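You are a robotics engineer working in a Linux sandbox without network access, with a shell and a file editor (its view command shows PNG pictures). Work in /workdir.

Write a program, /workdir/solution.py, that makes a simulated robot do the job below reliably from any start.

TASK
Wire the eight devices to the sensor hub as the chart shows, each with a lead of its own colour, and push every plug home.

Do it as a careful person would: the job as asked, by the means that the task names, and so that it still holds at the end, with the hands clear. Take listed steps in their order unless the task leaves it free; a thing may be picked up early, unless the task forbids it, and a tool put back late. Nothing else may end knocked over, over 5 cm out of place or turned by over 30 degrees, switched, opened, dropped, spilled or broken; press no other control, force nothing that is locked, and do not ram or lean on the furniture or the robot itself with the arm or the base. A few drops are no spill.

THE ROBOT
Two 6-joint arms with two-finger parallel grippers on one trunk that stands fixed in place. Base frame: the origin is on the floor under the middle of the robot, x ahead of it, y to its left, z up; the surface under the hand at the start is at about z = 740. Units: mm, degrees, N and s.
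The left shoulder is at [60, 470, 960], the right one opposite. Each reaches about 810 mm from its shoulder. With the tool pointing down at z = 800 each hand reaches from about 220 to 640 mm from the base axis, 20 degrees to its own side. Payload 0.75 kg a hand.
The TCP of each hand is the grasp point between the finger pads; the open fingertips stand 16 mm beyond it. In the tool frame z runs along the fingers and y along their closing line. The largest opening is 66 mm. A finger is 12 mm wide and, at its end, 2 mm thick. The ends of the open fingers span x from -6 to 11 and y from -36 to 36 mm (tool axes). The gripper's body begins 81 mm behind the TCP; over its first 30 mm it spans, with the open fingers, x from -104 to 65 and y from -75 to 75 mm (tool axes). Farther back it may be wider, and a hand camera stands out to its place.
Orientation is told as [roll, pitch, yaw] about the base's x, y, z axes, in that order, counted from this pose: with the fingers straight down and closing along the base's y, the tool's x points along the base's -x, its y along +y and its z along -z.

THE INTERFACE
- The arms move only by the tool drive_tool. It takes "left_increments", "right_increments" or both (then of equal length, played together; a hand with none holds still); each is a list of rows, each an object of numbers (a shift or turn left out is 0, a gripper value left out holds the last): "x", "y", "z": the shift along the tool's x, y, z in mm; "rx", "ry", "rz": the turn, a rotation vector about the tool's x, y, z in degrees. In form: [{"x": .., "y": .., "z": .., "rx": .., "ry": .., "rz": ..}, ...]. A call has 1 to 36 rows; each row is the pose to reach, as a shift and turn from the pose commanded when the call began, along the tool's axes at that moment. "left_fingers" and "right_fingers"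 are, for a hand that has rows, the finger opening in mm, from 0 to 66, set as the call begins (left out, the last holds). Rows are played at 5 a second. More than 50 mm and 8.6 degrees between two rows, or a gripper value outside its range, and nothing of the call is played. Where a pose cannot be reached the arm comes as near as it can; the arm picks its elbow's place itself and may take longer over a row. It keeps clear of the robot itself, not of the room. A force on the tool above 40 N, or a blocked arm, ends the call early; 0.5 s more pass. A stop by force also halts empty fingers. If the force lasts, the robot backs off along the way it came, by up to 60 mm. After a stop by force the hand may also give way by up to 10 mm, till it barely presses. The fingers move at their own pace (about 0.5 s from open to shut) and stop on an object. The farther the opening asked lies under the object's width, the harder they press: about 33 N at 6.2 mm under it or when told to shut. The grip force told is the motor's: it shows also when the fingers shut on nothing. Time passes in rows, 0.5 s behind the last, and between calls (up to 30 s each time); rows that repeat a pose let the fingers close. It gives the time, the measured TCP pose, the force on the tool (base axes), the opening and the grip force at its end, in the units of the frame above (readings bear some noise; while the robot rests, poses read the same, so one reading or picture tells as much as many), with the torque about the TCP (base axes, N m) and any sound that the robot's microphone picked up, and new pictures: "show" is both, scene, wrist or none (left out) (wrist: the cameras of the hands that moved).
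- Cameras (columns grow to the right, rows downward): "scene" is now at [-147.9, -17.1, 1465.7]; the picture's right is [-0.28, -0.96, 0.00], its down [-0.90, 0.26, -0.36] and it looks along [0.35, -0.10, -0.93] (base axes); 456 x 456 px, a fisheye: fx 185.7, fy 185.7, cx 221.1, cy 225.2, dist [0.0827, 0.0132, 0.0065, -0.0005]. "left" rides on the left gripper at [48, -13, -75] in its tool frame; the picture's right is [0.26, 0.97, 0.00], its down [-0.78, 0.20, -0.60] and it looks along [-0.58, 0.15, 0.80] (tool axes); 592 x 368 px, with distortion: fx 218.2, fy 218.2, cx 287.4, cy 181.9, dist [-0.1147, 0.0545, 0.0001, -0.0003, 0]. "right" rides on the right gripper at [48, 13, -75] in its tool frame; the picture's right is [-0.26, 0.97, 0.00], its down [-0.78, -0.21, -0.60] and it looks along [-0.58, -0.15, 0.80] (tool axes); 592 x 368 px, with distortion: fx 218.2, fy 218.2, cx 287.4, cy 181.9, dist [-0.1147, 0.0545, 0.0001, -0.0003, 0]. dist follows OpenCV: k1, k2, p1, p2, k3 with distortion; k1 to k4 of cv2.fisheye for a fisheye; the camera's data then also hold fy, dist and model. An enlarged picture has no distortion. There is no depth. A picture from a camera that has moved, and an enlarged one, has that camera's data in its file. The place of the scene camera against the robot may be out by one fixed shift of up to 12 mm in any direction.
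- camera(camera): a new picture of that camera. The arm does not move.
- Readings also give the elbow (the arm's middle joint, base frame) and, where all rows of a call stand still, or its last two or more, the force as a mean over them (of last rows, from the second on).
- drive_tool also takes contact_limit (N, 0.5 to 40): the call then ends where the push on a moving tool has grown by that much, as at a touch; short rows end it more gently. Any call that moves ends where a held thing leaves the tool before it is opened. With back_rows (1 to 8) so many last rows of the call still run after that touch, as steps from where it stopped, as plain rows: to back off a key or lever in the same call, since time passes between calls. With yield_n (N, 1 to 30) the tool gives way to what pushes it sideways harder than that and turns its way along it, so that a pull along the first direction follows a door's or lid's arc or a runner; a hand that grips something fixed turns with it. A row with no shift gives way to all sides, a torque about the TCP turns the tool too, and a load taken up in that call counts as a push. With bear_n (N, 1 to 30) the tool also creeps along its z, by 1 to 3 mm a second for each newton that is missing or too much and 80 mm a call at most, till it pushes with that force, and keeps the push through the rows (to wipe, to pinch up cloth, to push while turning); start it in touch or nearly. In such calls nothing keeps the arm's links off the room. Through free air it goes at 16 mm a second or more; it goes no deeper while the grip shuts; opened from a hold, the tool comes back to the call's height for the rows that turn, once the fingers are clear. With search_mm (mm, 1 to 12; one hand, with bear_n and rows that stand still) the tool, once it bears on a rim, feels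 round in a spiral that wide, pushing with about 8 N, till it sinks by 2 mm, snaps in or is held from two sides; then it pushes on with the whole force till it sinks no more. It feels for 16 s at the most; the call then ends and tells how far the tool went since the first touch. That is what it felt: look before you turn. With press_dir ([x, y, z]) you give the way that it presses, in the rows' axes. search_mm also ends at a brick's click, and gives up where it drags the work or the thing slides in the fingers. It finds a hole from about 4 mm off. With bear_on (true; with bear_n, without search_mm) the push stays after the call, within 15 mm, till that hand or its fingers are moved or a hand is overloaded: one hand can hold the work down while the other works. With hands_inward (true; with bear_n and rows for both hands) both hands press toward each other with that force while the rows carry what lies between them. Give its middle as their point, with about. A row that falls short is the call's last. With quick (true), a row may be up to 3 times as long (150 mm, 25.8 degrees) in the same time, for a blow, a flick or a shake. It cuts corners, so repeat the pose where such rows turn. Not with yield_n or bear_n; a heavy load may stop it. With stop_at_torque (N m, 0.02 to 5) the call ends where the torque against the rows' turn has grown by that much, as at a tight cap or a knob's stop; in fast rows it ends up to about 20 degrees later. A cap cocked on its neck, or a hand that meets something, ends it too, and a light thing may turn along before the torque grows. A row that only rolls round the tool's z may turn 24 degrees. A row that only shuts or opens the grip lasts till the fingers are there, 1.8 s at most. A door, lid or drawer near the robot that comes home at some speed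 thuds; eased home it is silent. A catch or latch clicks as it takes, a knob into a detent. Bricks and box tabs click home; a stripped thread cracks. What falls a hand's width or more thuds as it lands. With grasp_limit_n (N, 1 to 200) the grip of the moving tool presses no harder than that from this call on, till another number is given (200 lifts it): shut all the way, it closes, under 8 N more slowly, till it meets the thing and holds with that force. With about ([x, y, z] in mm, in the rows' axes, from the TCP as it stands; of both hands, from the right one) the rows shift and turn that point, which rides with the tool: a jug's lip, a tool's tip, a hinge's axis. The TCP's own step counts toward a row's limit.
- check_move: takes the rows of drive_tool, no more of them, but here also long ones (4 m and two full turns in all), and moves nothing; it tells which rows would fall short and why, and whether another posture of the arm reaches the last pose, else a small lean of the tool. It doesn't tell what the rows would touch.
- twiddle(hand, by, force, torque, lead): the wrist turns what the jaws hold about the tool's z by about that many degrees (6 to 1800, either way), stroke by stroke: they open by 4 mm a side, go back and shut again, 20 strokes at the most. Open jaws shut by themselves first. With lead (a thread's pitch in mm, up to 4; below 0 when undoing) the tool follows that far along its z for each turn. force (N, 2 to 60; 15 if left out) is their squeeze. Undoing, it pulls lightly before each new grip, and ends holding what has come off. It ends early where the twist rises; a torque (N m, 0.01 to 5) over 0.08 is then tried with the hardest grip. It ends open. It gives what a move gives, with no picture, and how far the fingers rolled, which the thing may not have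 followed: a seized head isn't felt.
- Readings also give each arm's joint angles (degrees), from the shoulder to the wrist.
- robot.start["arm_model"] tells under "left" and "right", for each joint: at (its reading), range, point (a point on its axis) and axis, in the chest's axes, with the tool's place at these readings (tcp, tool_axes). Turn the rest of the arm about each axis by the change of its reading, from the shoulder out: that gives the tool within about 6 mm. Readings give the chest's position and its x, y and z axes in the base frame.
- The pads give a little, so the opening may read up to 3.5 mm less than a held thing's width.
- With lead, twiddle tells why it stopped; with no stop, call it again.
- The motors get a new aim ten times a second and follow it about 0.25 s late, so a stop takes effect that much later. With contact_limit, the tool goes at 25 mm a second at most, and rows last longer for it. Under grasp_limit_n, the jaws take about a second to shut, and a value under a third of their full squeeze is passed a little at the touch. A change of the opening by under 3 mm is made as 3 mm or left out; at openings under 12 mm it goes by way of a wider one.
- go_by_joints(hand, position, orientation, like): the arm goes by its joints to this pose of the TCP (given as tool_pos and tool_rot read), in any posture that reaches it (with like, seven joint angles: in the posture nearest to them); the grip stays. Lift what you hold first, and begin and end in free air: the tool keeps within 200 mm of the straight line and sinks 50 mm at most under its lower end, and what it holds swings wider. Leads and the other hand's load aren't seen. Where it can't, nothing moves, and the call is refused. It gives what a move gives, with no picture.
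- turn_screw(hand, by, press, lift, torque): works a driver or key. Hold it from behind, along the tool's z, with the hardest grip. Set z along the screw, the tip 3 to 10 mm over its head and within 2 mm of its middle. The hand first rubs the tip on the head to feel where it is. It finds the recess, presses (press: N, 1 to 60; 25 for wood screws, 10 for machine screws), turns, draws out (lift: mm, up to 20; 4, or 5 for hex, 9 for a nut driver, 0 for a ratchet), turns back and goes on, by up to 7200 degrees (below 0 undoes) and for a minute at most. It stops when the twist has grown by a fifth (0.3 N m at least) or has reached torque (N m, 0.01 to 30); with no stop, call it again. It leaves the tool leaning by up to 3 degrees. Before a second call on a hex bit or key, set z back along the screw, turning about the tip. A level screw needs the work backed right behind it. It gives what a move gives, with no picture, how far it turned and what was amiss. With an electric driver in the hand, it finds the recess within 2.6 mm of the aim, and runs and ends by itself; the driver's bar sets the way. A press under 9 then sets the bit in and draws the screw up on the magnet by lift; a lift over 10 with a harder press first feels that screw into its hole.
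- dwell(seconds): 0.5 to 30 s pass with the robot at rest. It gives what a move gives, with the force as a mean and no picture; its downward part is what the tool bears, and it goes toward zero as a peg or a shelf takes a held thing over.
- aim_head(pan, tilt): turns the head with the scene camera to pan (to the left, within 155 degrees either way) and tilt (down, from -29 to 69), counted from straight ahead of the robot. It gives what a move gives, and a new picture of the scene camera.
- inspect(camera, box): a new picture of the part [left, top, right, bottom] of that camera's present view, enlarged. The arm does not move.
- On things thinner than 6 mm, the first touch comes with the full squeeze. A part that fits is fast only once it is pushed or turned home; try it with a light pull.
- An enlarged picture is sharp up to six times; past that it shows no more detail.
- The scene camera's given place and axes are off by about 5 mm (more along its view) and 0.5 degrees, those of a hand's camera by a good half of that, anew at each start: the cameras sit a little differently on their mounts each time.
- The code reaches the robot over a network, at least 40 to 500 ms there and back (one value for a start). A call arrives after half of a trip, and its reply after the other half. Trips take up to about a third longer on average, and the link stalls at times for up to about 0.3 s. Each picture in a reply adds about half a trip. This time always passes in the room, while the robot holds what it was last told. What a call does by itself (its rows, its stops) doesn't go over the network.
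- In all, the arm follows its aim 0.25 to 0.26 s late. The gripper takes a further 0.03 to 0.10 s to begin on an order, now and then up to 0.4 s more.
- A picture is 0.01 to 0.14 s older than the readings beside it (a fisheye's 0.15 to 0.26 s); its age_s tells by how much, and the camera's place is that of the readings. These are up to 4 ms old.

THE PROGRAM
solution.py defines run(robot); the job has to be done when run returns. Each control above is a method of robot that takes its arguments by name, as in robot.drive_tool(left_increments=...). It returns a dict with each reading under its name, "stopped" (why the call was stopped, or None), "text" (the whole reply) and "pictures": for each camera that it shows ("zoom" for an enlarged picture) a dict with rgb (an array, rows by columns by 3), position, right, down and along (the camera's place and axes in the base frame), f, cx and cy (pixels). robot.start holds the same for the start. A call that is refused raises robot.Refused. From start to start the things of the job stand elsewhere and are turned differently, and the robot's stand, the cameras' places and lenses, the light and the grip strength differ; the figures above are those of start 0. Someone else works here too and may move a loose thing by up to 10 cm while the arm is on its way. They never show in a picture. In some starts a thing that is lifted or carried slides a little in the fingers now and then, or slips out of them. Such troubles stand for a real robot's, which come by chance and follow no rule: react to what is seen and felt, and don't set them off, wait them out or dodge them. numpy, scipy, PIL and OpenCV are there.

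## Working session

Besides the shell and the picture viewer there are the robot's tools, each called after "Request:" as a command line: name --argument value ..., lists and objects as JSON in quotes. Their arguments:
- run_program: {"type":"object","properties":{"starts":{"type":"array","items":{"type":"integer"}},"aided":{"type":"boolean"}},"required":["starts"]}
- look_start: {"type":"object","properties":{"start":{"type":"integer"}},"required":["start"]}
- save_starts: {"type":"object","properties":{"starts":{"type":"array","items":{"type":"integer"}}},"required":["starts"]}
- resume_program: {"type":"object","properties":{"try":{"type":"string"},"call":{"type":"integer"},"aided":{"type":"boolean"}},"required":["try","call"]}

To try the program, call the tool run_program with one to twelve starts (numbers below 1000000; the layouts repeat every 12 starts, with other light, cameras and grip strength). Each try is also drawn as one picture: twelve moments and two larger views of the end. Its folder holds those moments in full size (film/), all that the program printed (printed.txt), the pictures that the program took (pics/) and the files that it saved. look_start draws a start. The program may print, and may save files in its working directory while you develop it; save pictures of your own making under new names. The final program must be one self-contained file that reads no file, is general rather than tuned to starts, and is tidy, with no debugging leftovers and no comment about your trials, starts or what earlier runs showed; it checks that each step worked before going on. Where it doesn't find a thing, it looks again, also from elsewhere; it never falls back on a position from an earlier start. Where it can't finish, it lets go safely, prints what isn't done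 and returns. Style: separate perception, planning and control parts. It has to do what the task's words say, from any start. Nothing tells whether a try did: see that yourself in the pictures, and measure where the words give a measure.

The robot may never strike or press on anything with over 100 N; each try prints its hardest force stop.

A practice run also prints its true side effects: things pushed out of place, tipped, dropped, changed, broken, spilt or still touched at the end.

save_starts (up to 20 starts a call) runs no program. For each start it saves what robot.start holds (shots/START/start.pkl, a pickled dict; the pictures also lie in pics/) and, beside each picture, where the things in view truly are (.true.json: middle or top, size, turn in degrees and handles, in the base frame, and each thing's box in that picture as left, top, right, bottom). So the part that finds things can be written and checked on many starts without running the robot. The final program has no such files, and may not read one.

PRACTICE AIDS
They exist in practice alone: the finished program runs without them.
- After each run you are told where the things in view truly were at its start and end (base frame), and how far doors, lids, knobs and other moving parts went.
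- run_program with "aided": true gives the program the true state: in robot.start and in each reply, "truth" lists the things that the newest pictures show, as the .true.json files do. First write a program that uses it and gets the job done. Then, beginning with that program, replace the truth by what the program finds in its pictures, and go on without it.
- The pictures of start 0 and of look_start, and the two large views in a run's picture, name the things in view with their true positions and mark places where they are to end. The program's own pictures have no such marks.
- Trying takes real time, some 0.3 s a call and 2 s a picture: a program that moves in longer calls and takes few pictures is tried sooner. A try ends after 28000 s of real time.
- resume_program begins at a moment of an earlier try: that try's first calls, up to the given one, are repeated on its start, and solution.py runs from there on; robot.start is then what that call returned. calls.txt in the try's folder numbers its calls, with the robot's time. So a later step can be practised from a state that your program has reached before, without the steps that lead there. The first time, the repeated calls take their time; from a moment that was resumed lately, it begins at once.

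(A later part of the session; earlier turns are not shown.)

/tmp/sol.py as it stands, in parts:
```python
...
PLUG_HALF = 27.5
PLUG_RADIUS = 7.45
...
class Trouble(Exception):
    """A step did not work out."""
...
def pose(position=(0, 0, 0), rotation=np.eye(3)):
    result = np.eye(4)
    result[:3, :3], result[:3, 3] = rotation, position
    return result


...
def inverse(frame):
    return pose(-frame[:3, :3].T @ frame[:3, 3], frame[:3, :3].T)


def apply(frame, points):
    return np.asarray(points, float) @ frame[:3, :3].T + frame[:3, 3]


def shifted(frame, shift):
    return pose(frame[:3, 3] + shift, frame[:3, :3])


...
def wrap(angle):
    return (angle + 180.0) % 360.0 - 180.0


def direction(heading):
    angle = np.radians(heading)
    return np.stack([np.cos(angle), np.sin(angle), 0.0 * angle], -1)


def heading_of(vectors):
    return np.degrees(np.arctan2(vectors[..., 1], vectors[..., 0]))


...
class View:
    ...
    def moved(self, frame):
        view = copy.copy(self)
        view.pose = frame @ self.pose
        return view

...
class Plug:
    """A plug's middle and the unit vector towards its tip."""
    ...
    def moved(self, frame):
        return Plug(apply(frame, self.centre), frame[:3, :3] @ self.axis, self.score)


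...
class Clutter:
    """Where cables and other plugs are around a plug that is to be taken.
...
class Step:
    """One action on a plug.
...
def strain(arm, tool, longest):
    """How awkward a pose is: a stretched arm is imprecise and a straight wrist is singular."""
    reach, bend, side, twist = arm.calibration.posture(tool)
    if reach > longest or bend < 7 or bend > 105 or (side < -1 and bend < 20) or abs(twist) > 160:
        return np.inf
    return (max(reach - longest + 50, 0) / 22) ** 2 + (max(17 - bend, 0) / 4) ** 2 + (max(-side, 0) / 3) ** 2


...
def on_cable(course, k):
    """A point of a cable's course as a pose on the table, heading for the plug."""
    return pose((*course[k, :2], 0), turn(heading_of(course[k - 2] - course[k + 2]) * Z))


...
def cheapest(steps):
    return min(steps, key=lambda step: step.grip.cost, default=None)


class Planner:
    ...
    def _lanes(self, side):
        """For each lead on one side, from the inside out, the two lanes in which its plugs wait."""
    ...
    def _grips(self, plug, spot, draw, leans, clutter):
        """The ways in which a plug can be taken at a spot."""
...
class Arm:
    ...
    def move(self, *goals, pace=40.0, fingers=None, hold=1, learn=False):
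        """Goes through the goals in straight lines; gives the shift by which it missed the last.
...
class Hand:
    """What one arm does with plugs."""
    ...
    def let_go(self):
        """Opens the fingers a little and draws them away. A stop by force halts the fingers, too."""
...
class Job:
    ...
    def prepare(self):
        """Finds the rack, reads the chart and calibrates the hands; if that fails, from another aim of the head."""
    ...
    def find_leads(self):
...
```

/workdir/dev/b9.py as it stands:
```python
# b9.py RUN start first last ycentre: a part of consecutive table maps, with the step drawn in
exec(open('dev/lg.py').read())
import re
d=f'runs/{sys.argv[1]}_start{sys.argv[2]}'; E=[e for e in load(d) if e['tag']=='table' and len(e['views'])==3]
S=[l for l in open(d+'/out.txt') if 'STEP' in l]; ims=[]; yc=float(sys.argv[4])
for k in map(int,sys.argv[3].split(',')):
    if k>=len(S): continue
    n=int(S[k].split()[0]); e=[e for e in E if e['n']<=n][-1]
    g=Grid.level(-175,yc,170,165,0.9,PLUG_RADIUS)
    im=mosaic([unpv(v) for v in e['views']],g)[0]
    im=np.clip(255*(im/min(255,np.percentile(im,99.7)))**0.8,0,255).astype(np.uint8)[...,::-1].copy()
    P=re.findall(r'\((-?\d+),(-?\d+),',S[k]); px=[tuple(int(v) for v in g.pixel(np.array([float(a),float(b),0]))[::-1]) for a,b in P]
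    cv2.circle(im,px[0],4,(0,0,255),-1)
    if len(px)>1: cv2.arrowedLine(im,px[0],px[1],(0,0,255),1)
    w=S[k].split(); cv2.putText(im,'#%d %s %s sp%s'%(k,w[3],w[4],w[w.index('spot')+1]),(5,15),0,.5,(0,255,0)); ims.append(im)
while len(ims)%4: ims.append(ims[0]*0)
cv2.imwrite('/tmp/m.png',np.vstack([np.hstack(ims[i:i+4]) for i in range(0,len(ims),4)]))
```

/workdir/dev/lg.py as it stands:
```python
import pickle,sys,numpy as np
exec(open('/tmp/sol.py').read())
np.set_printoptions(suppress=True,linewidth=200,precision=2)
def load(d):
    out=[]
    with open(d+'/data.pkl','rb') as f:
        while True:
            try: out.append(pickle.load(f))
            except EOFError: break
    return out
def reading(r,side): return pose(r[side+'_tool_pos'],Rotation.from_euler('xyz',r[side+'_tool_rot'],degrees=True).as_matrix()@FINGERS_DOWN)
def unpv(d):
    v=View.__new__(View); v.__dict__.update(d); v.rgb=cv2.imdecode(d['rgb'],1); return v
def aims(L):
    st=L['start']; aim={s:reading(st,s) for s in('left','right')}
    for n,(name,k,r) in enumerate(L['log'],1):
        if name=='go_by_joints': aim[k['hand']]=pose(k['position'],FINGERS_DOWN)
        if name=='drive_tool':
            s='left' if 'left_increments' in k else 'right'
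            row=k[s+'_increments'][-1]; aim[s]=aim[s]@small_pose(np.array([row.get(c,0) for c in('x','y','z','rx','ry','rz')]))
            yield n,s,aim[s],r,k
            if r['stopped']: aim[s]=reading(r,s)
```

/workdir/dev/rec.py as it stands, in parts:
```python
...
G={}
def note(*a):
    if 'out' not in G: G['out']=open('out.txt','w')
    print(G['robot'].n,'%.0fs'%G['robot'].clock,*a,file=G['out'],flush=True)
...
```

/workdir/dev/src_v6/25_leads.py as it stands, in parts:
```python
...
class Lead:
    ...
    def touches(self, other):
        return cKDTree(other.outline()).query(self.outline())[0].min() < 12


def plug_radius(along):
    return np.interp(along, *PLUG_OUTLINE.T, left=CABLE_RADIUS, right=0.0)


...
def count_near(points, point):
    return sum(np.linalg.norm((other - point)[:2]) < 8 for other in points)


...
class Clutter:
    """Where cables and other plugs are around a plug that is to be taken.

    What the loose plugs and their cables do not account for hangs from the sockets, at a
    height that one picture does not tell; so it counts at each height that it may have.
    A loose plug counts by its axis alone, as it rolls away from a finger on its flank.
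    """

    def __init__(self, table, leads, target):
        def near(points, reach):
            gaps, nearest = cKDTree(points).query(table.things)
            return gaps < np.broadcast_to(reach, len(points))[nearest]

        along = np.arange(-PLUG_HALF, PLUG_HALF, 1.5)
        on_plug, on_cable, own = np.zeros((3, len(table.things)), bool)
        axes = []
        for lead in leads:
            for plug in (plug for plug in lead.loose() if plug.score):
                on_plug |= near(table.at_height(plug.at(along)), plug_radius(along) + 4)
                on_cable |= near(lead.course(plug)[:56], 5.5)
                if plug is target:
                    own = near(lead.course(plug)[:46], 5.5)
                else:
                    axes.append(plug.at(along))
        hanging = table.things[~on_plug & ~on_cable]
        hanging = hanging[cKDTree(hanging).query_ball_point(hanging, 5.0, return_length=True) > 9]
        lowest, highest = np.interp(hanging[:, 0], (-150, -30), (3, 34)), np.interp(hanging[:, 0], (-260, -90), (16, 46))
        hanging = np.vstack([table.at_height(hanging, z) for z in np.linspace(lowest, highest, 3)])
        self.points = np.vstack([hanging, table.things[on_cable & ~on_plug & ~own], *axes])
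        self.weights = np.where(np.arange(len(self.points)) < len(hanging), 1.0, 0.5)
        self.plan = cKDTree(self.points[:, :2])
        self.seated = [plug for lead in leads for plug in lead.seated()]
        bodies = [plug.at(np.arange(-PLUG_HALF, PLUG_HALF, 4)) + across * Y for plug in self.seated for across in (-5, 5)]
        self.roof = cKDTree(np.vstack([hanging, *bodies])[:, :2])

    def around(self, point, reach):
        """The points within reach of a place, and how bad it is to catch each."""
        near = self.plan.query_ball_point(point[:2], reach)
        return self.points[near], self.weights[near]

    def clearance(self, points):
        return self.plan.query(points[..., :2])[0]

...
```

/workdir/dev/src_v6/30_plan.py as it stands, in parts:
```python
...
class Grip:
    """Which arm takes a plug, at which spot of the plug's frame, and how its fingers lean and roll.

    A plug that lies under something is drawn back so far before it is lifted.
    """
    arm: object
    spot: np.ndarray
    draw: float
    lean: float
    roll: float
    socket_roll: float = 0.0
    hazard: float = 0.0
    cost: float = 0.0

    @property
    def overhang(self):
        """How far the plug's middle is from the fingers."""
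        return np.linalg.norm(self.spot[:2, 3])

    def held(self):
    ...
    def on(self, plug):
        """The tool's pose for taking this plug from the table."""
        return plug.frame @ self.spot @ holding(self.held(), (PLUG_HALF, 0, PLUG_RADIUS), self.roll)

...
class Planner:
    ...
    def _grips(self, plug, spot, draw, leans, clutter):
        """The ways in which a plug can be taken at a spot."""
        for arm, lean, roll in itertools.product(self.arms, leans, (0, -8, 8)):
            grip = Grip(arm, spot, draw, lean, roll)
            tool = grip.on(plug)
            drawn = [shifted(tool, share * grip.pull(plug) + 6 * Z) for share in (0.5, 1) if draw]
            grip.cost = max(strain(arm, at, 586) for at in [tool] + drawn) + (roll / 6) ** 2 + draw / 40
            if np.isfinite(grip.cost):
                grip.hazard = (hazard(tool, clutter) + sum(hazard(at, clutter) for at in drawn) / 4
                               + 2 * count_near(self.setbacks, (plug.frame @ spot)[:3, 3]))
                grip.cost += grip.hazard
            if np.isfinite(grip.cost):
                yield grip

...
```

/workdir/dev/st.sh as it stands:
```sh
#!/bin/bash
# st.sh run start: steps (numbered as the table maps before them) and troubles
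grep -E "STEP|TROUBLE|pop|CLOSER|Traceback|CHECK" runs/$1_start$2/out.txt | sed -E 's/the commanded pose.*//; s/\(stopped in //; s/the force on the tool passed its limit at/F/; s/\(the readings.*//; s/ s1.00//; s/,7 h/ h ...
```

```bash
cd /workdir; ls dev | tr '\n' ' '; echo; grep -l -i "resum" dev/* 2>/dev/null; cat dev/mk.sh; ls runs | sed 's/_start.*//' | uniq -c | tr '\n' ' '; head -c 600 runs/025_start59/calls.txt; sed -n 1,200p src/10_geometry.py | grep -E "^def |^class |    def |^[A-Z_]+ =" 
```

```text
a1.py a10.py a2.py a3.py a4.py a5.py a6.py a7.py a8.py a9.py b1.py b2.py b3.py b4.py b5.py b6.py b7.py b8.py b9.py base.py c1.py c2.py c3.py c4.py c5.py cam.py ctl.py d1.py d2.py d3.py d4.py draw.py e1.py e2.py exp1.py exp2.py exp3.py f1.py f2.py f3.py g1.py g2.py h1.py h2.py h3.py k1.py k2.py k3.py k4.py kin.py lg.py mk.sh mock.py mock2.py mont.py n1.py rec.py s1.py s2.py s3.py show.py src_v1 src_v2 src_v3 src_v4 src_v5 src_v6 st.sh state.py t1.py t2.py t3.py t4.py t5.py t6.py t7.py t8.py t9.py v1.py x1.py 
#!/bin/bash
# mk.sh [extra files]: builds solution.py (and /tmp/sol.py for offline tests)
cd /workdir; cat src/*.py > /tmp/sol.py; cat src/*.py "$@" > solution.py
      1 002       1 003      12 004       1 005       1 006       1 007       1 008       1 009       1 010       1 011       1 012       1 013       1 014       4 015       1 016       8 017       8 018       8 019      12 020       4 021       4 022       5 023      12 024      12 025 1 2.2 s drive_tool
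2 3.0 s go_by_joints
3 5.4 s drive_tool
4 6.2 s go_by_joints
5 7.5 s aim_head
6 7.6 s inspect
7 7.8 s inspect
8 8.0 s inspect
9 8.1 s inspect
10 8.9 s inspect
11 9.1 s inspect
12 12.6 s drive_tool
13 12.6 s camera
14 15.8 s drive_tool
15 15.8 s camera
16 19.1 s drive_tool
17 19.2 s camera
18 22.6 s drive_tool
19 22.7 s camera
20 26.7 s drive_tool
21 26.8 s camera
22 30.7 s drive_tool
23 30.8 s camera
24 34.4 s drive_tool
25 34.5 s camera
26 37.9 s drive_tool
27 38.0 s camera
28 42.1 s drive_tool
29 44.7 s drive_tool
30 44.8 s camera
31 47.4 s drive_tool
32 47.5 s camera
33 5def turn(vector):
def turn_vector(matrix):
def pose(position=(0, 0, 0), rotation=np.eye(3)):
def small_pose(values):
def inverse(frame):
def apply(frame, points):
def shifted(frame, shift):
def difference(goal, frame):
def unit(vectors):
def wrap(angle):
def direction(heading):
def heading_of(vectors):
FINGERS_DOWN = np.diag([-1.0, 1.0, -1.0])
def tool_rotation(heading=0.0, lean=0.0, roll=0.0):
class Grid:
    def __init__(self, corner, down, right, shape):
    def upright(cls, y, z, half_width, half_height, step, x=0.0):
    def level(cls, x, y, half_depth, half_width, step, z):
    def point(self, row, column):
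    def points(self):
    def pixel(self, points):
class View:
    def __init__(self, picture):
    def eye(self):
    def moved(self, frame):
    def project(self, points):
    def rays(self, pixels):
    def contains(self, pixels, margin=2):
    def sample(self, points):
def mosaic(views, grid):
def peak(scores):
    def vertex(before, top, after):
def tone(image):
def yellowness(colours):
def colour_name(colours):
```

```bash
cd /workdir; python dev/b9.py 025 58 24,25,26,27,28,29 250; bash dev/st.sh 025 58 | sed -n 23,32p
```

```text
#22 515 seat 3 L(-112,250 h39 s0.89) -> 265.0 l25 r0/0 hz 0.0 c0.0
#23 540 seat 7 R(-117,-324 h2 s0.83) -> -54.0 l16 r0/16 hz 0.0 c1.6
#24 566 seat 7 R(-72,-320 h-49 s0.86) -> -335.0 l25 r0/0 hz 0.0 c0.0
#25 592 seat 2 L(-78,326 h0 s0.80) -> 18.0 l25 r0/-29 hz 0.0 c2.1
#26 617 seat 2 L(-82,296 h52 s0.82) -> 335.0 l25 r0/0 hz 0.0 c0.0
#27 642 seat 1 L(-114,440 h9 s0.82) -> 90.0 l16 r0/-23 hz 1.4 c3.6
     668 CLOSER 380.0
#28 673 lay 1 L(-62,239 h-158 s0.57) -> (-120,404 h50) spot 11 draw 0 l0 r8/0 hz 2.1 c10.0
     683 TROUBLE the fingers missed a plug
     690 CLOSER 239.0
```

View /tmp/m.png

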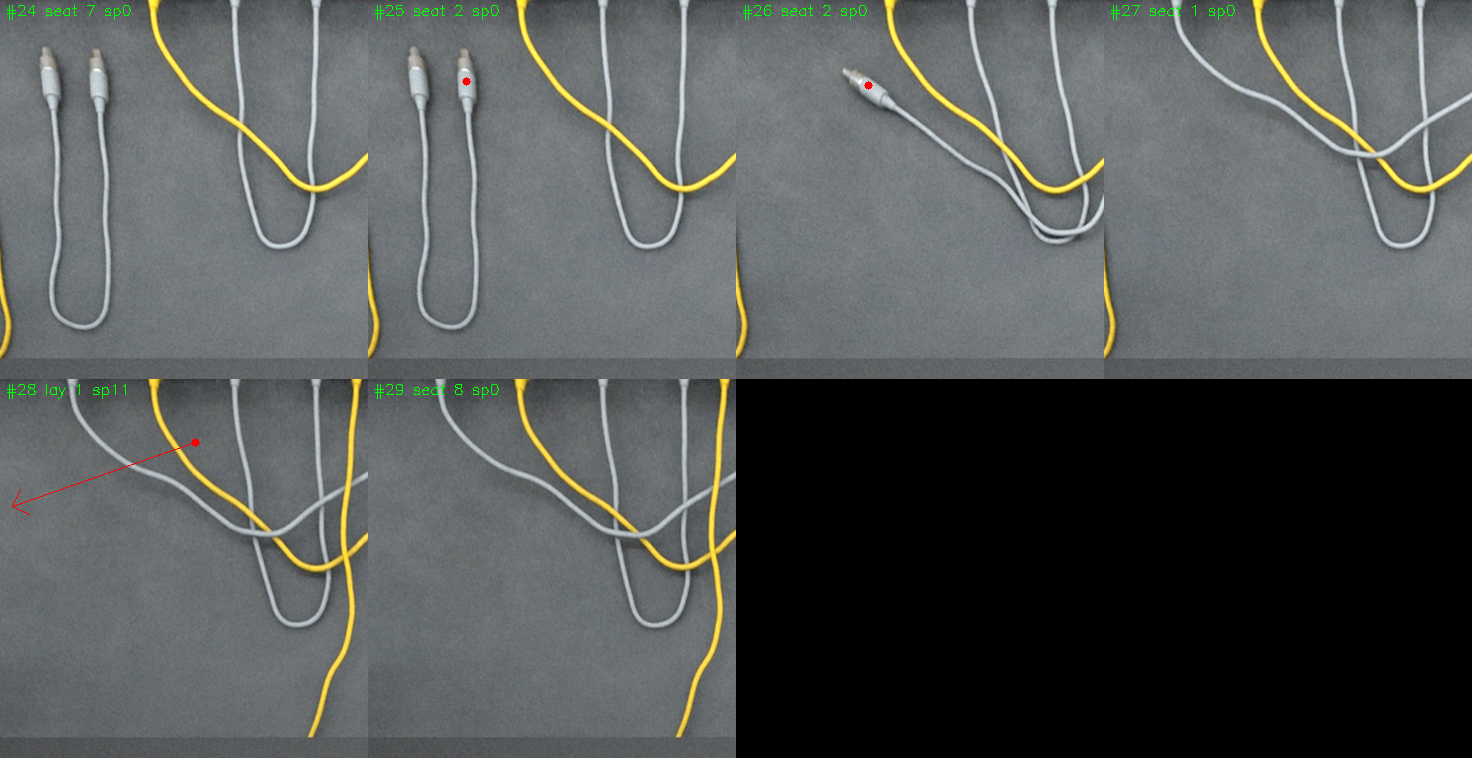

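```bash
cd /workdir; grep -n "CHART_X" src/20_rack.py | head -3; python - <<'E'
import re
def sub(f,a,b):
    s=open(f).read(); assert s.count(a)==1,(f,a,s.count(a)); open(f,'w').write(s.replace(a,b))
f='src/25_leads.py'
sub(f,"    A loose plug counts by its axis alone, as it rolls away from a finger on its flank.\n","    A loose plug counts as thinner than it is, since it rolls away from a finger on its flank.\n")
sub(f,"        axes = []\n","        flanks = []\n")
sub(f,"                    axes.append(plug.at(along))\n","""                    across = np.outer(np.maximum(plug_radius(along) - 4, 0), direction(plug.heading + 90))
                    flanks += [plug.at(along) + across, plug.at(along) - across]
""")
sub(f,"~on_plug & ~own], *axes])","~on_plug & ~own], *flanks])")
sub(f,"""    def clearance(self, points):""",'''    def roomier_side(self, tool):
        """How much more room there is to the left of the fingers than to their right."""
        x, y, _ = apply(inverse(tool), self.around(tool[:3, 3], 30)[0]).T
        left, right = (np.min(side * y[(np.abs(x) < 10) & (side * y > 0)], initial=20) for side in (1, -1))
        return left - right

    def clearance(self, points):''')
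f='src/30_plan.py'
sub(f,'''    """Which arm takes a plug, at which spot of the plug's frame, and how its fingers lean and roll.

    A plug that lies under something is drawn back so far before it is lifted.
''','''    """Which arm takes a plug, at which spot of the plug's frame, and how its fingers lean and roll.

    A plug that lies under something is drawn back so far before it is lifted, and the
    fingers come down a little aside to keep clear of a neighbour.
''')
sub(f,"    roll: float\n    socket_roll","    roll: float\n    aside: float = 0.0\n    socket_roll")
sub(f,"(PLUG_HALF, 0, PLUG_RADIUS), self.roll)","(PLUG_HALF, self.aside, PLUG_RADIUS), self.roll)")
sub(f,"""            tool = grip.on(plug)
            drawn""","""            leeway = 2.2 if grip.overhang < 20 else 4.5
            grip.aside = np.clip(clutter.roomier_side(grip.on(plug)), -leeway, leeway)
            tool = grip.on(plug)
            drawn""")
sub(f,"+ 2 * count_near(self.setbacks","+ 3.5 * count_near(self.setbacks")
E
cat > dev/hoist.py <<'E'

def _hoist(self,place):
    start,goal=self.arm.tool,self.grip.on(place)
    def at(tool,x,z): return pose((x,tool[1,3],z),tool[:3,:3])
    self.arm.move(shifted(start,15*Z),at(start,start[0,3]+70,120),at(start,-120,250),at(start,-120,320),pace=20)
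    picture()
    self.arm.move(at(goal,-100,320),pace=15,hold=4)
    picture()
    self.arm.move(at(goal,-95,235),at(goal,-190,135),at(goal,-255,55),at(goal,-285,22),pace=15)
    self.let_go()
def picture():
    G['robot'].camera(camera='scene')
_drag=Hand.drag
def drag(self,place):
    st=G['step']
    if any(st.lead.touches(o) for o in G['job'].leads if o is not st.lead): note('HOIST'); return _hoist(self,place)
    _drag(self,place)
Hand.drag=drag
_perform=Job.perform
def perform(job,step):
    G['step']=step
    if step.action=='seat': note('STEP seat 0 x (0,0, spot 0'); raise Trouble('end of staging')
    _perform(job,step)
Job.perform=perform
E
bash dev/mk.sh dev/rec.py dev/hoist.py
```

```text
146:CHART_X = 95.0
171:    rows = [signature(text_strip(views, Grid.upright(y, z, 90, 14, 0.5, CHART_X))) for y, z in CHART_CELLS]
183:        chip = mosaic(views, Grid.upright(y - 130, z, 30, 9, 1.0, CHART_X))[0]
```

Request:
run_program --starts '[59,55]' --aided true

```text
start 59: the program ran to its end; ended at 1118 s after 719 calls; force stops 0; side effects: none; picture: runs/026_start59/film.png
truly, at the start (base frame, mm): yellow lead middle [367.0, 347.0, 758.0]; yellow plug middle [457.0, 423.0, 747.0], turned 133.0 degrees; yellow plug middle [488.0, 381.0, 747.0], turned 103.0 degrees; grey lead middle [349.0, 299.0, 755.0]; grey plug middle [469.0, 254.0, 747.0], turned 68.0 degrees; grey plug middle [445.0, 222.0, 747.0], turned 51.0 degrees; yellow lead middle [349.0, 157.0, 743.0]; yellow plug middle [476.0, 133.0, 747.0], turned -111.0 degrees; yellow plug middle [460.0, 90.0, 747.0], turned -111.0 degrees; grey lead middle [304.0, 26.0, 743.0]; grey plug middle [430.0, 26.0, 747.0], turned -100.0 degrees; grey plug middle [422.0,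 -19.0, 747.0], turned -100.0 degrees; grey lead middle [302.0, -138.0, 743.0]; grey plug middle [396.0, -71.0, 747.0], turned -74.0 degrees; grey plug middle [437.0, -110.0, 747.0], turned -74.0 degrees; yellow lead middle [327.0, -153.0, 748.0]
truly, at the end (base frame, mm): yellow lead middle [320.0, 423.0, 745.0]; yellow plug middle [435.0, 460.0, 748.0], turned 115.0 degrees; yellow plug middle [440.0, 425.0, 748.0], turned 84.0 degrees; grey lead middle [374.0, 342.0, 745.0]; grey plug middle [489.0, 294.0, 747.0], turned 77.0 degrees; grey plug middle [495.0, 314.0, 747.0], turned 63.0 degrees; yellow lead middle [337.0, 234.0, 743.0]; yellow plug middle [462.0, 255.0, 747.0], turned -92.0 degrees; yellow plug middle [467.0, 231.0, 747.0], turned -82.0 degrees; grey lead middle [301.0, 23.0, 743.0]; grey plug middle [424.0, 19.0, 747.0], turned -102.0 degrees; grey plug middle [422.0, -19.0, 747.0], turned -100.0 degrees; grey lead middle [307.0, -141.0, 743.0]; grey plug middle [406.0, -69.0, 747.0], turned -65.0 degrees; grey plug middle [437.0, -110.0, 747.0], turned -73.0 degrees; yellow lead middle [342.0, -355.0, 750.0]
Trying again: the fingers missed a plug.
Giving up: end of staging.
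Not done: the yellow lead from device 1 from the left to port 2.
Not done: the grey lead from device 2 from the left to port 4.
Not done: the yellow lead from device 3 from the left to port 5.
Not done: the grey lead from device 4 from the left to port 1.
Not done: the grey lead from device 5 from the left to port 3.
Not done: the yellow lead from device 6 from the left to port 8.
Not done: the grey lead from device 7 from the left to port 6.
Not done: the yellow lead from device 8 from the left to port 7.
0 of 8 devices are wired.

start 55: the program ran to its end; ended at 904 s after 536 calls; force stops 0; side effects: none; picture: runs/026_start55/film.png
truly, at the start (base frame, mm): yellow lead middle [305.0, 363.0, 743.0]; yellow plug middle [430.0, 378.0, 747.0], turned -93.0 degrees; yellow plug middle [427.0, 332.0, 747.0], turned -93.0 degrees; grey lead middle [347.0, 257.0, 743.0]; grey plug middle [474.0, 243.0, 747.0], turned -107.0 degrees; grey plug middle [460.0, 199.0, 747.0], turned -107.0 degrees; yellow lead middle [355.0, 109.0, 744.0]; yellow plug middle [485.0, 135.0, 747.0], turned -91.0 degrees; yellow plug middle [479.0, 93.0, 747.0], turned -83.0 degrees; grey lead middle [370.0, 45.0, 744.0]; grey plug middle [494.0, 29.0, 747.0], turned -107.0 degrees; grey plug middle [484.0, -8.0, 747.0], turned -105.0 degrees; grey lead middle [343.0, -58.0, 743.0]; grey plug middle [471.0, -56.0, 747.0], turned -99.0 degrees; grey plug middle [464.0, -102.0, 747.0], turned -99.0 degrees; yellow lead middle [295.0, -152.0, 743.0]
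truly, at the end (base frame, mm): yellow lead middle [314.0, 415.0, 743.0]; yellow plug middle [431.0, 437.0, 747.0], turned -84.0 degrees; yellow plug middle [441.0, 422.0, 747.0], turned -78.0 degrees; grey lead middle [312.0, 324.0, 743.0]; grey plug middle [434.0, 345.0, 747.0], turned -92.0 degrees; grey plug middle [440.0, 297.0, 747.0], turned -91.0 degrees; yellow lead middle [325.0, 233.0, 743.0]; yellow plug middle [443.0, 238.0, 747.0], turned -102.0 degrees; yellow plug middle [460.0, 218.0, 747.0], turned -89.0 degrees; grey lead middle [323.0, 119.0, 743.0]; grey plug middle [448.0, 121.0, 747.0], turned -94.0 degrees; grey plug middle [444.0, 104.0, 747.0], turned -89.0 degrees; grey lead middle [343.0, -58.0, 743.0]; grey plug middle [471.0, -56.0, 747.0], turned -99.0 degrees; grey plug middle [464.0, -102.0, 747.0], turned -99.0 degrees; yellow lead middle [308.0, -286.0, 743.0]
Giving up: end of staging.
Not done: the yellow lead from device 1 from the left to port 2.
Not done: the grey lead from device 2 from the left to port 4.
Not done: the yellow lead from device 3 from the left to port 5.
Not done: the grey lead from device 4 from the left to port 1.
Not done: the grey lead from device 5 from the left to port 3.
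Not done: the yellow lead from device 6 from the left to port 8.
Not done: the grey lead from device 7 from the left to port 6.
Not done: the yellow lead from device 8 from the left to port 7.
0 of 8 devices are wired.
```

```bash
cd /workdir; for s in 59 55; do grep -E "STEP|HOIST|TROUBLE" runs/026_start$s/out.txt | sed -E 's/ s1.00//; s/,7 h/ h/g; s/ [0-9]+s / /; s/STEP //; s/ draw.*hazard/ hz/' | awk '{ if ($0 ~ /->/) printf "\n#%d %s", n++, $0; else printf " %s", $0}' | cut -c1-140; echo; done; python dev/b9.py 026 59 0,1,2,3,4,5,6,7 340
```

```text
#0 48 drag 1 left (-58,410 h11 s0.85) -> (-102,432 h-4) spot -150 hz 0.4 cost 1.9 55 TROUBLE the fingers missed a plug
#1 62 lay 1 left (-44,320 h-18 s0.80) -> (-110,480 h50) spot -44 hz 0.0 cost 3.9
#2 81 drag 1 left (-104,474 h38 s0.80) -> (-129,399 h-16) spot -166 hz 0.2 cost 0.7 90 HOIST
#3 102 drag 2 left (-82,245 h-59 s0.79) -> (-118,397 h-1) spot -174 hz 0.0 cost 0.0 111 HOIST
#4 123 lay 1 left (-104,419 h-12 s0.74) -> (-100,480 h3) spot 0 hz 0.0 cost 1.4
#5 141 drag 3 left (-70,164 h-20 s0.90) -> (-92,286 h-0) spot -176 hz 0.0 cost 0.0
#6 159 lay 2 left (-108,377 h1 s0.80) -> (-110,428 h13) spot 0 hz 0.7 cost 2.1
#7 179 lay 3 left (-111,174 h-30 s0.77) -> (-90,280 h2) spot 0 hz 0.6 cost 1.2
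#8 198 lay 3 left (-106,155 h-29 s0.83) -> (-90,236 h2) spot 0 hz 0.0 cost 0.5
#9 217 drag 2 left (-93,402 h10 s0.87) -> (-95,297 h-10) spot -175 hz 0.0 cost 0.0 226 HOIST
#10 238 lay 2 left (-105,350 h9 s0.83) -> (-120,184 h-35) spot 0 hz 0.0 cost 7.1
#11 257 drag 2 left (-105,287 h-1 s0.86) -> (-105,370 h-0) spot -175 hz 0.0 cost 0.0 266 HOIST
#12 278 lay 2 left (-106,360 h-2 s0.75) -> (-60,460 h19) spot 0 hz 0.0 cost 19.3
#13 297 lay 3 left (-81,263 h-0 s0.87) -> (-80,280 h2) spot 0 hz 1.0 cost 1.7
#14 315 lay 2 left (-72,448 h18 s0.51) -> (-70,324 h-15) spot -22 hz 0.0 cost 2.6
#15 334 lay 2 left (-27,332 h-30 s0.68) -> (-60,368 h-22) spot -71 hz 0.0 cost 7.7
#16 352 lay 2 left (-48,352 h-10 s0.85) -> (-60,324 h-17) spot -22 hz 0.0 cost 3.2
#17 372 drag 1 left (-84,500 h19 s0.65) -> (-104,429 h4) spot -172 hz 0.0 cost 1.5 381 HOIST
#18 393 drag 8 right (-44,-400 h9 s0.86) -> (-95,-467 h-3) spot -175 hz 0.0 cost 0.0
#19 411 lay 8 right (-87,-388 h19 s0.80) -> (-80,-452 h-1) spot -22 hz 0.0 cost 2.2
#20 431 lay 1 left (-120,468 h18 s0.79) -> (-120,368 h-13) spot 0 hz 0.0 cost 5.3
#21 449 lay 1 left (-128,392 h2 s0.69) -> (-120,452 h8) spot 0 hz 1.2 cost 1.5
#22 467 lay 8 right (-93,-370 h11 s0.83) -> (-80,-384 h12) spot -9 hz 0.0 cost 4.3
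#23 485 lay 1 left (-111,442 h-10 s0.67) -> (-140,480 h8) spot 11 hz 0.1 cost 12.1
#24 505 lay 8 right (-70,-432 h1 s0.86) -> (-70,-452 h-0) spot 0 hz 0.0 cost 1.6
#25 523 lay 1 left (-146,401 h-21 s0.82) -> (-100,452 h-1) spot -22 hz 0.2 cost 3.3
#26 544 drag 7 right (-66,-290 h22 s0.81) -> (-89,-376 h-4) spot -174 hz 0.0 cost 0.0
#27 562 lay 7 right (-94,-318 h19 s0.69) -> (-90,-364 h0) spot 0 hz 1.1 cost 1.7
#28 580 lay 7 right (-81,-294 h10 s0.79) -> (-80,-324 h-2) spot 0 hz 0.0 cost 0.6
#29 598 lay 6 right (-96,-158 h-20 s0.90) -> (-80,-44 h12) spot 0 hz 0.0 cost 5.1
#30 617 drag 6 right (-45,-172 h-9 s0.77) -> (-101,-290 h-0) spot -175 hz 0.2 cost 0.2 628 HOIST
#31 640 lay 6 right (-56,-325 h-21 s0.84) -> (-60,-284 h4) spot -22 hz 0.0 cost 3.5
#32 660 lay 6 right (-62,-288 h-19 s0.59) -> (-70,-228 h17) spot 0 hz 0.8 cost 1.8 662 TROUBLE a plug rests on its tip
#33 663 lay 6 right (-66,-285,10 h-18 s0.59) -> (-90,-192 h28) spot 0 hz 1.4 cost 10.4
#34 680 lay 6 right (-92,-193 h12 s0.85) -> (-80,-236 h13) spot 0 hz 0.0 cost 0.9
#35 699 lay 6 right (-84,-238 h-0 s0.86) -> (-60,-316 h-3) spot 0 hz 0.0 cost 17.7 719 seat 0 x (0,0, spot 0 719 TROUBLE end of staging


#0 48 lay 1 left (-114,410 h-0 s0.84) -> (-120,452 h11) spot 0 hz 0.0 cost 0.3
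#1 66 lay 1 left (-98,382 h0 s0.81) -> (-100,408 h11) spot 0 hz 0.0 cost 0.3
#2 84 drag 2 left (-68,272 h-19 s0.76) -> (-97,406 h9) spot -174 hz 0.0 cost 0.0
#3 100 drag 1 left (-100,462 h19 s0.80) -> (-103,474 h10) spot -175 hz 0.0 cost 0.0 110 HOIST
#4 122 lay 2 left (-106,270 h-31 s0.74) -> (-90,368 h4) spot 0 hz 0.5 cost 1.0
#5 139 lay 2 left (-94,246 h-22 s0.82) -> (-90,324 h5) spot 0 hz 0.0 cost 0.5
#6 157 drag 3 left (-60,166 h0 s0.86) -> (-100,306 h5) spot -175 hz 0.0 cost 0.0 165 HOIST
#7 177 lay 3 left (-108,190 h-19 s0.78) -> (-100,240 h0) spot 0 hz 0.0 cost 0.4
#8 196 lay 3 left (-102,262 h0 s0.82) -> (-100,280 h3) spot 0 hz 1.1 cost 1.4
#9 214 drag 4 left (-44,122 h-21 s0.80) -> (-108,114 h-24) spot -173 hz 0.0 cost 0.0
#10 230 drag 2 left (-76,360 h1 s0.73) -> (-104,414 h14) spot -174 hz 0.0 cost 0.0 238 HOIST
#11 250 lay 2 left (-117,316 h-10 s0.72) -> (-110,368 h2) spot 0 hz 1.0 cost 1.2
#12 268 lay 2 left (-99,299 h-11 s0.81) -> (-100,324 h-0) spot 0 hz 0.0 cost 0.3
#13 288 drag 8 right (-99,-390 h-9 s0.76) -> (-104,-482 h-12) spot -175 hz 0.0 cost 0.0
#14 305 lay 8 right (-114,-400 h21 s0.82) -> (-110,-452 h-2) spot 0 hz 0.0 cost 0.2
#15 325 lay 8 right (-111,-358 h10 s0.84) -> (-110,-412 h-5) spot 0 hz 0.0 cost 0.3
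#16 344 drag 7 right (-150,-292 h-1 s0.75) -> (-150,-379 h-2) spot -135 hz 0.0 cost 2.5
#17 363 lay 7 right (-153,-284 h19 s0.68) -> (-140,-368 h-8) spot 0 hz 0.7 cost 1.3
#18 383 lay 7 right (-134,-265 h12 s0.80) -> (-130,-324 h-6) spot 0 hz 0.0 cost 0.1
#19 403 lay 7 right (-128,-350 h-9 s0.80) -> (-130,-368 h-12) spot 0 hz 0.0 cost 0.2
#20 422 drag 6 right (-124,-160 h-10 s0.81) -> (-124,-285 h-4) spot -167 hz 0.0 cost 0.5
#21 441 lay 6 right (-176,-106 h40 s0.85) -> (-130,-280 h-12) spot 0 hz 0.0 cost 0.4
#22 460 lay 6 right (-130,-276 h-20 s0.87) -> (-150,-128 h29) spot 0 hz 0.0 cost 0.7
#23 479 lay 6 right (-142,-170 h31 s0.84) -> (-130,-280 h-9) spot 0 hz 0.0 cost 0.2
#24 498 lay 6 right (-144,-134 h30 s0.85) -> (-130,-236 h-7) spot 0 hz 0.0 cost 0.3
#25 517 lay 6 right (-111,-258 h-1 s0.80) -> (-110,-280 h-6) spot 0 hz 0.0 cost 0.2 536 seat 0 x (0,0, spot 0 536 TROUBLE end of staging
```

View /tmp/m.png

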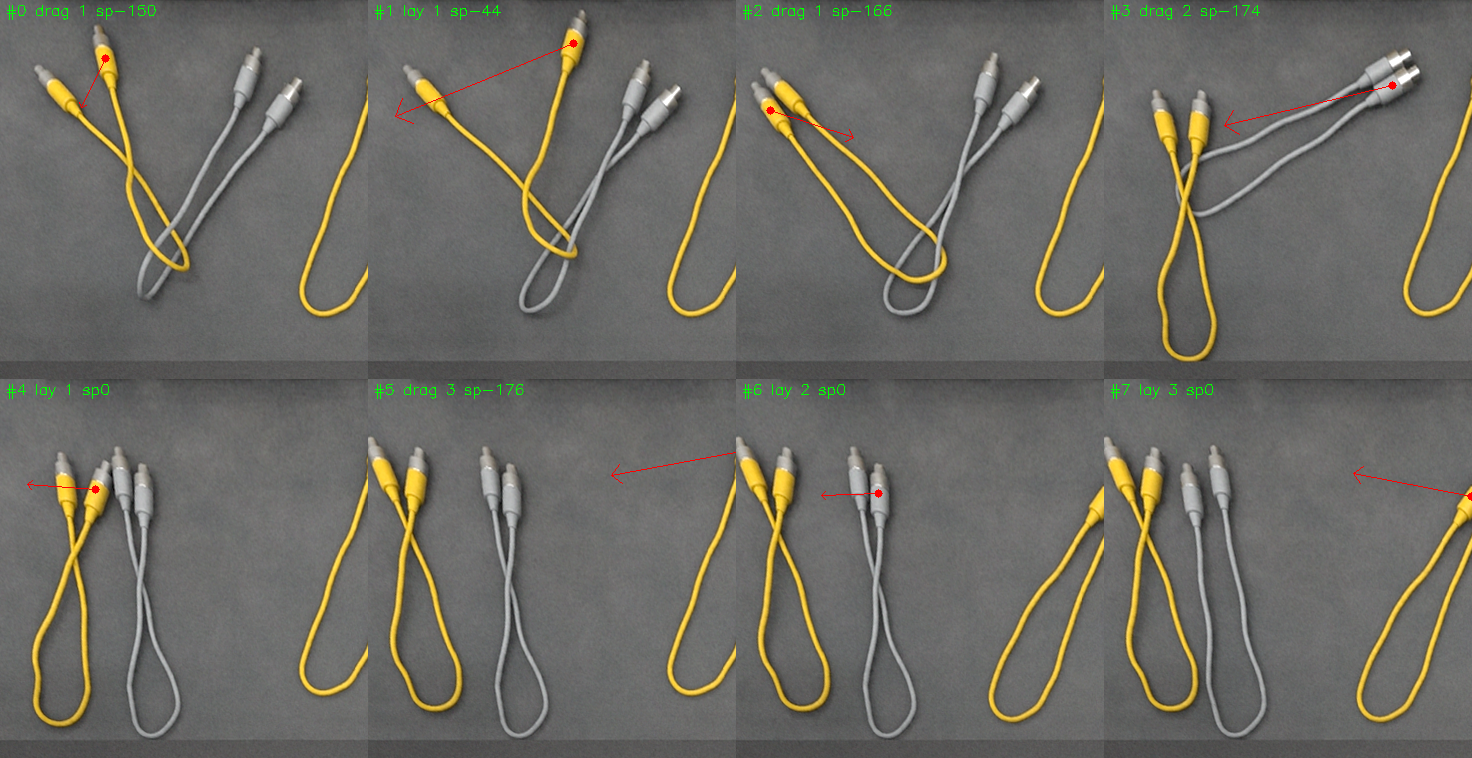

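```bash
cd /workdir; python dev/b9.py 026 59 9,10,11,12,17,18,21,35 380; cp /tmp/m.png /tmp/m1.png; python dev/b9.py 026 55 3,4,6,7,10,11,13 320
```

```text
(no output)
```

View /tmp/m1.png

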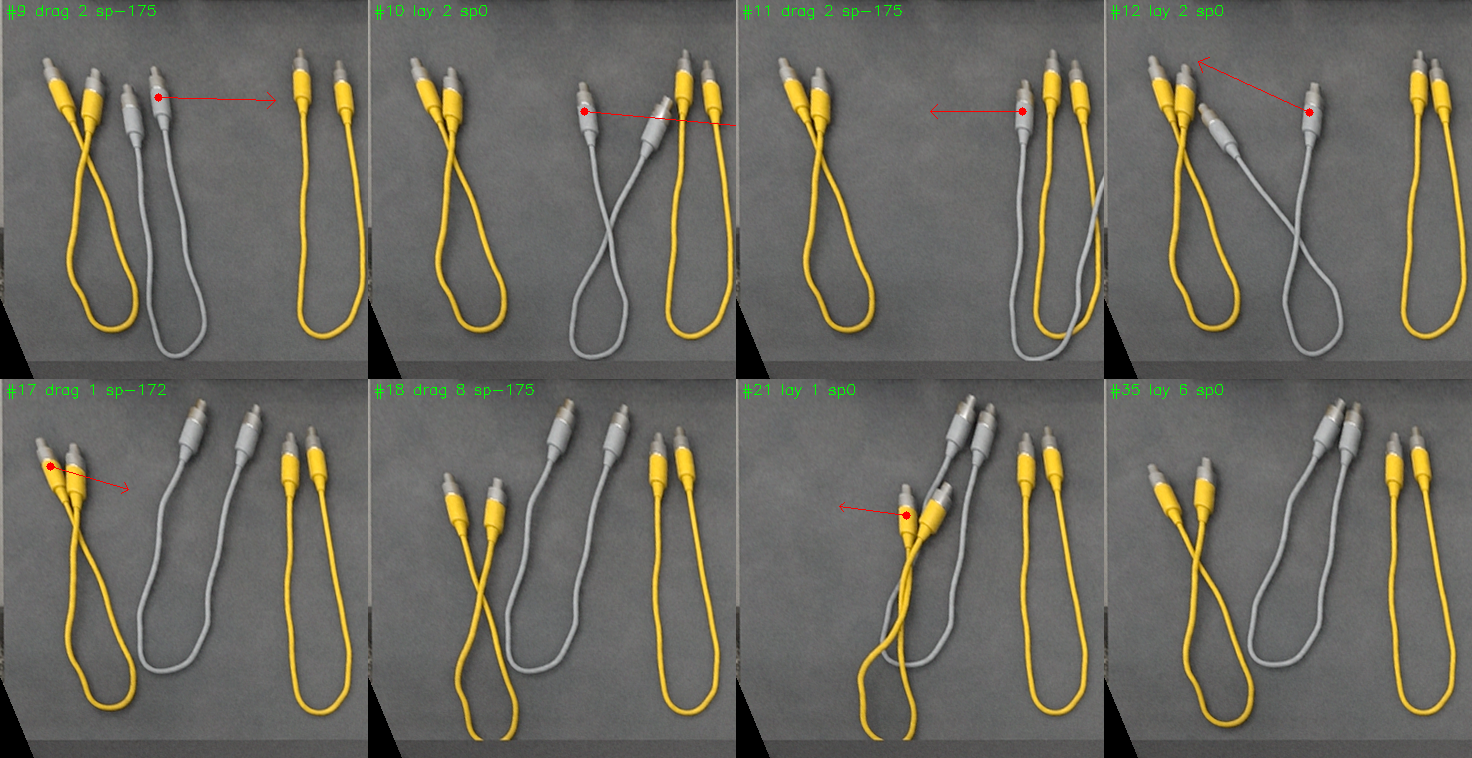

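View /tmp/m.png

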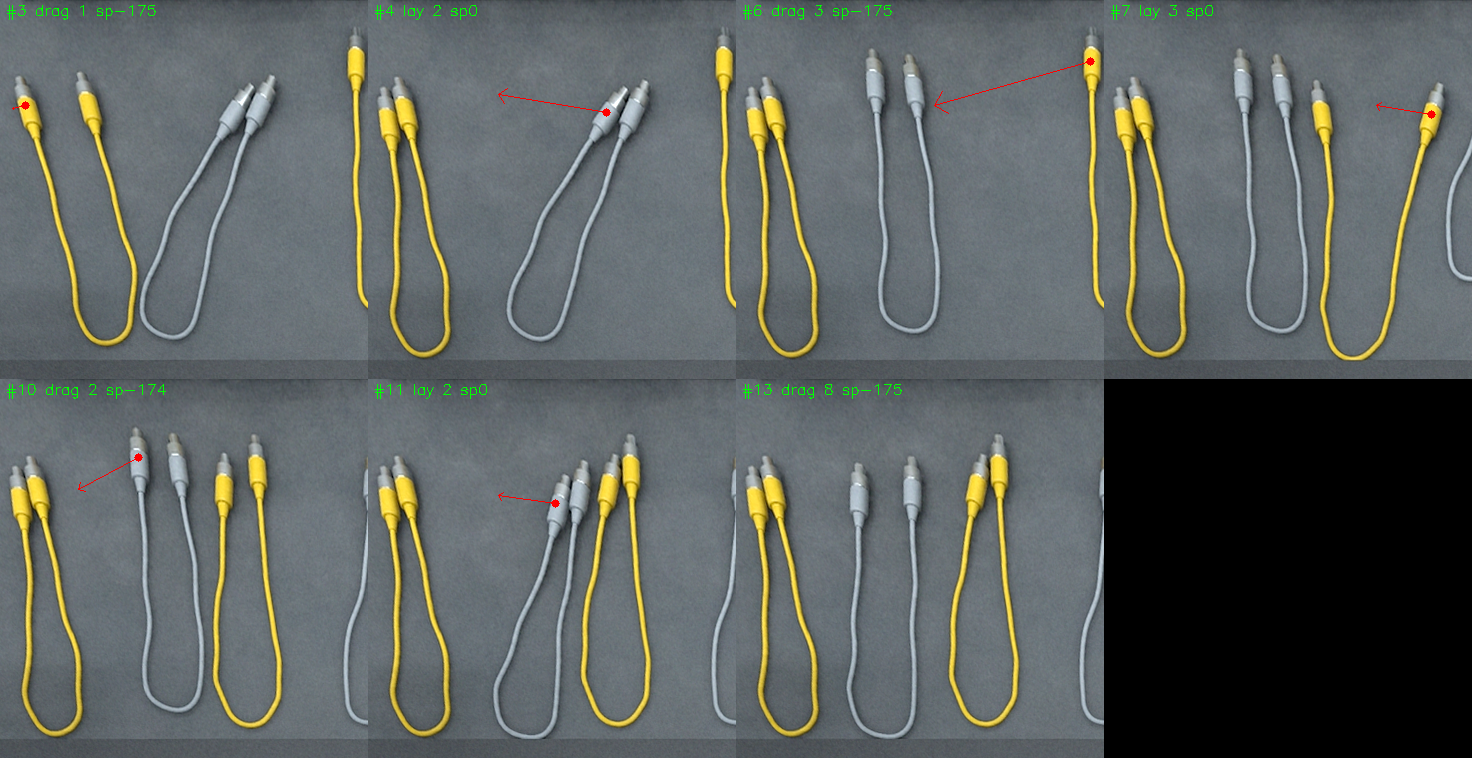

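```bash
cd /workdir; cat > dev/hoist.py <<'E'

def _hoist(self,place):
    start,goal,spread=self.arm.tool,self.grip.on(place),G['spread']
    def at(tool,x,z,dy=0): return pose((x,tool[1,3]+dy,z),tool[:3,:3])
    self.arm.move(shifted(start,15*Z),at(start,start[0,3]+70,120),at(start,-120,250),at(start,-120,330),pace=20)
    self.arm.move(at(goal,-100,330,spread),pace=15,hold=3)
    if G['pic']: G['robot'].camera(camera='scene')
    self.arm.move(at(goal,-95,255,spread),at(goal,-100,215,0),at(goal,-190,135),at(goal,-255,55),at(goal,-285,22),pace=15)
    self.let_go()
Hand.drag=_hoist
def hoisting(self,lead,lanes,table,amount):
    steps=[]
    for plug in lead.plugs:
        course,clutter=lead.course(plug),Clutter(table,self.leads,plug)
        for k in (k for k in range(26,43,2) if course[k,0]>self.REARMOST_X):
            spot=inverse(plug.frame)@on_cable(course,k)
            side=np.sign(wrap(np.diff(heading_of(np.diff(course[k:len(course)-k:2],axis=0)))).sum())*-1
            goal=pose((-285,np.mean(lanes)-side*20,0))@inverse(spot)
            place=Plug(PLUG_RADIUS*Z,X).moved(goal)
            for grip in self._grips(plug,spot,0.0,(0,),clutter):
                s=Step('drag',lead,plug,replace(grip,cost=grip.cost+abs(k-38)/4+strain(grip.arm,grip.on(place),586)),place=place); s.spread=side*amount; steps.append(s)
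    return cheapest(s for s in steps if np.isfinite(s.grip.cost))
def work(job):
    job.prepare(); job.find_leads(); P=job.planner; n=0
    for side in (1,-1):
        for lead,lanes in list(P._lanes(side))[::-1]:
            for _ in range(2):
                s=lead.cable is not None and hoisting(P,lead,lanes,job.table,(40,70)[n%2])
                if not s: note('NOSTEP'); break
                G['spread']=s.spread; G['pic']=n<2; f=lead.failures; note('spread',s.spread); job.perform(s)
                if lead.failures==f: break
            n+=1
    note('STEP seat 0 x (0,0, spot 0')
Job.work=work
Job.report=lambda j:None
E
bash dev/mk.sh dev/rec.py dev/hoist.py
```

```text
(no output)
```

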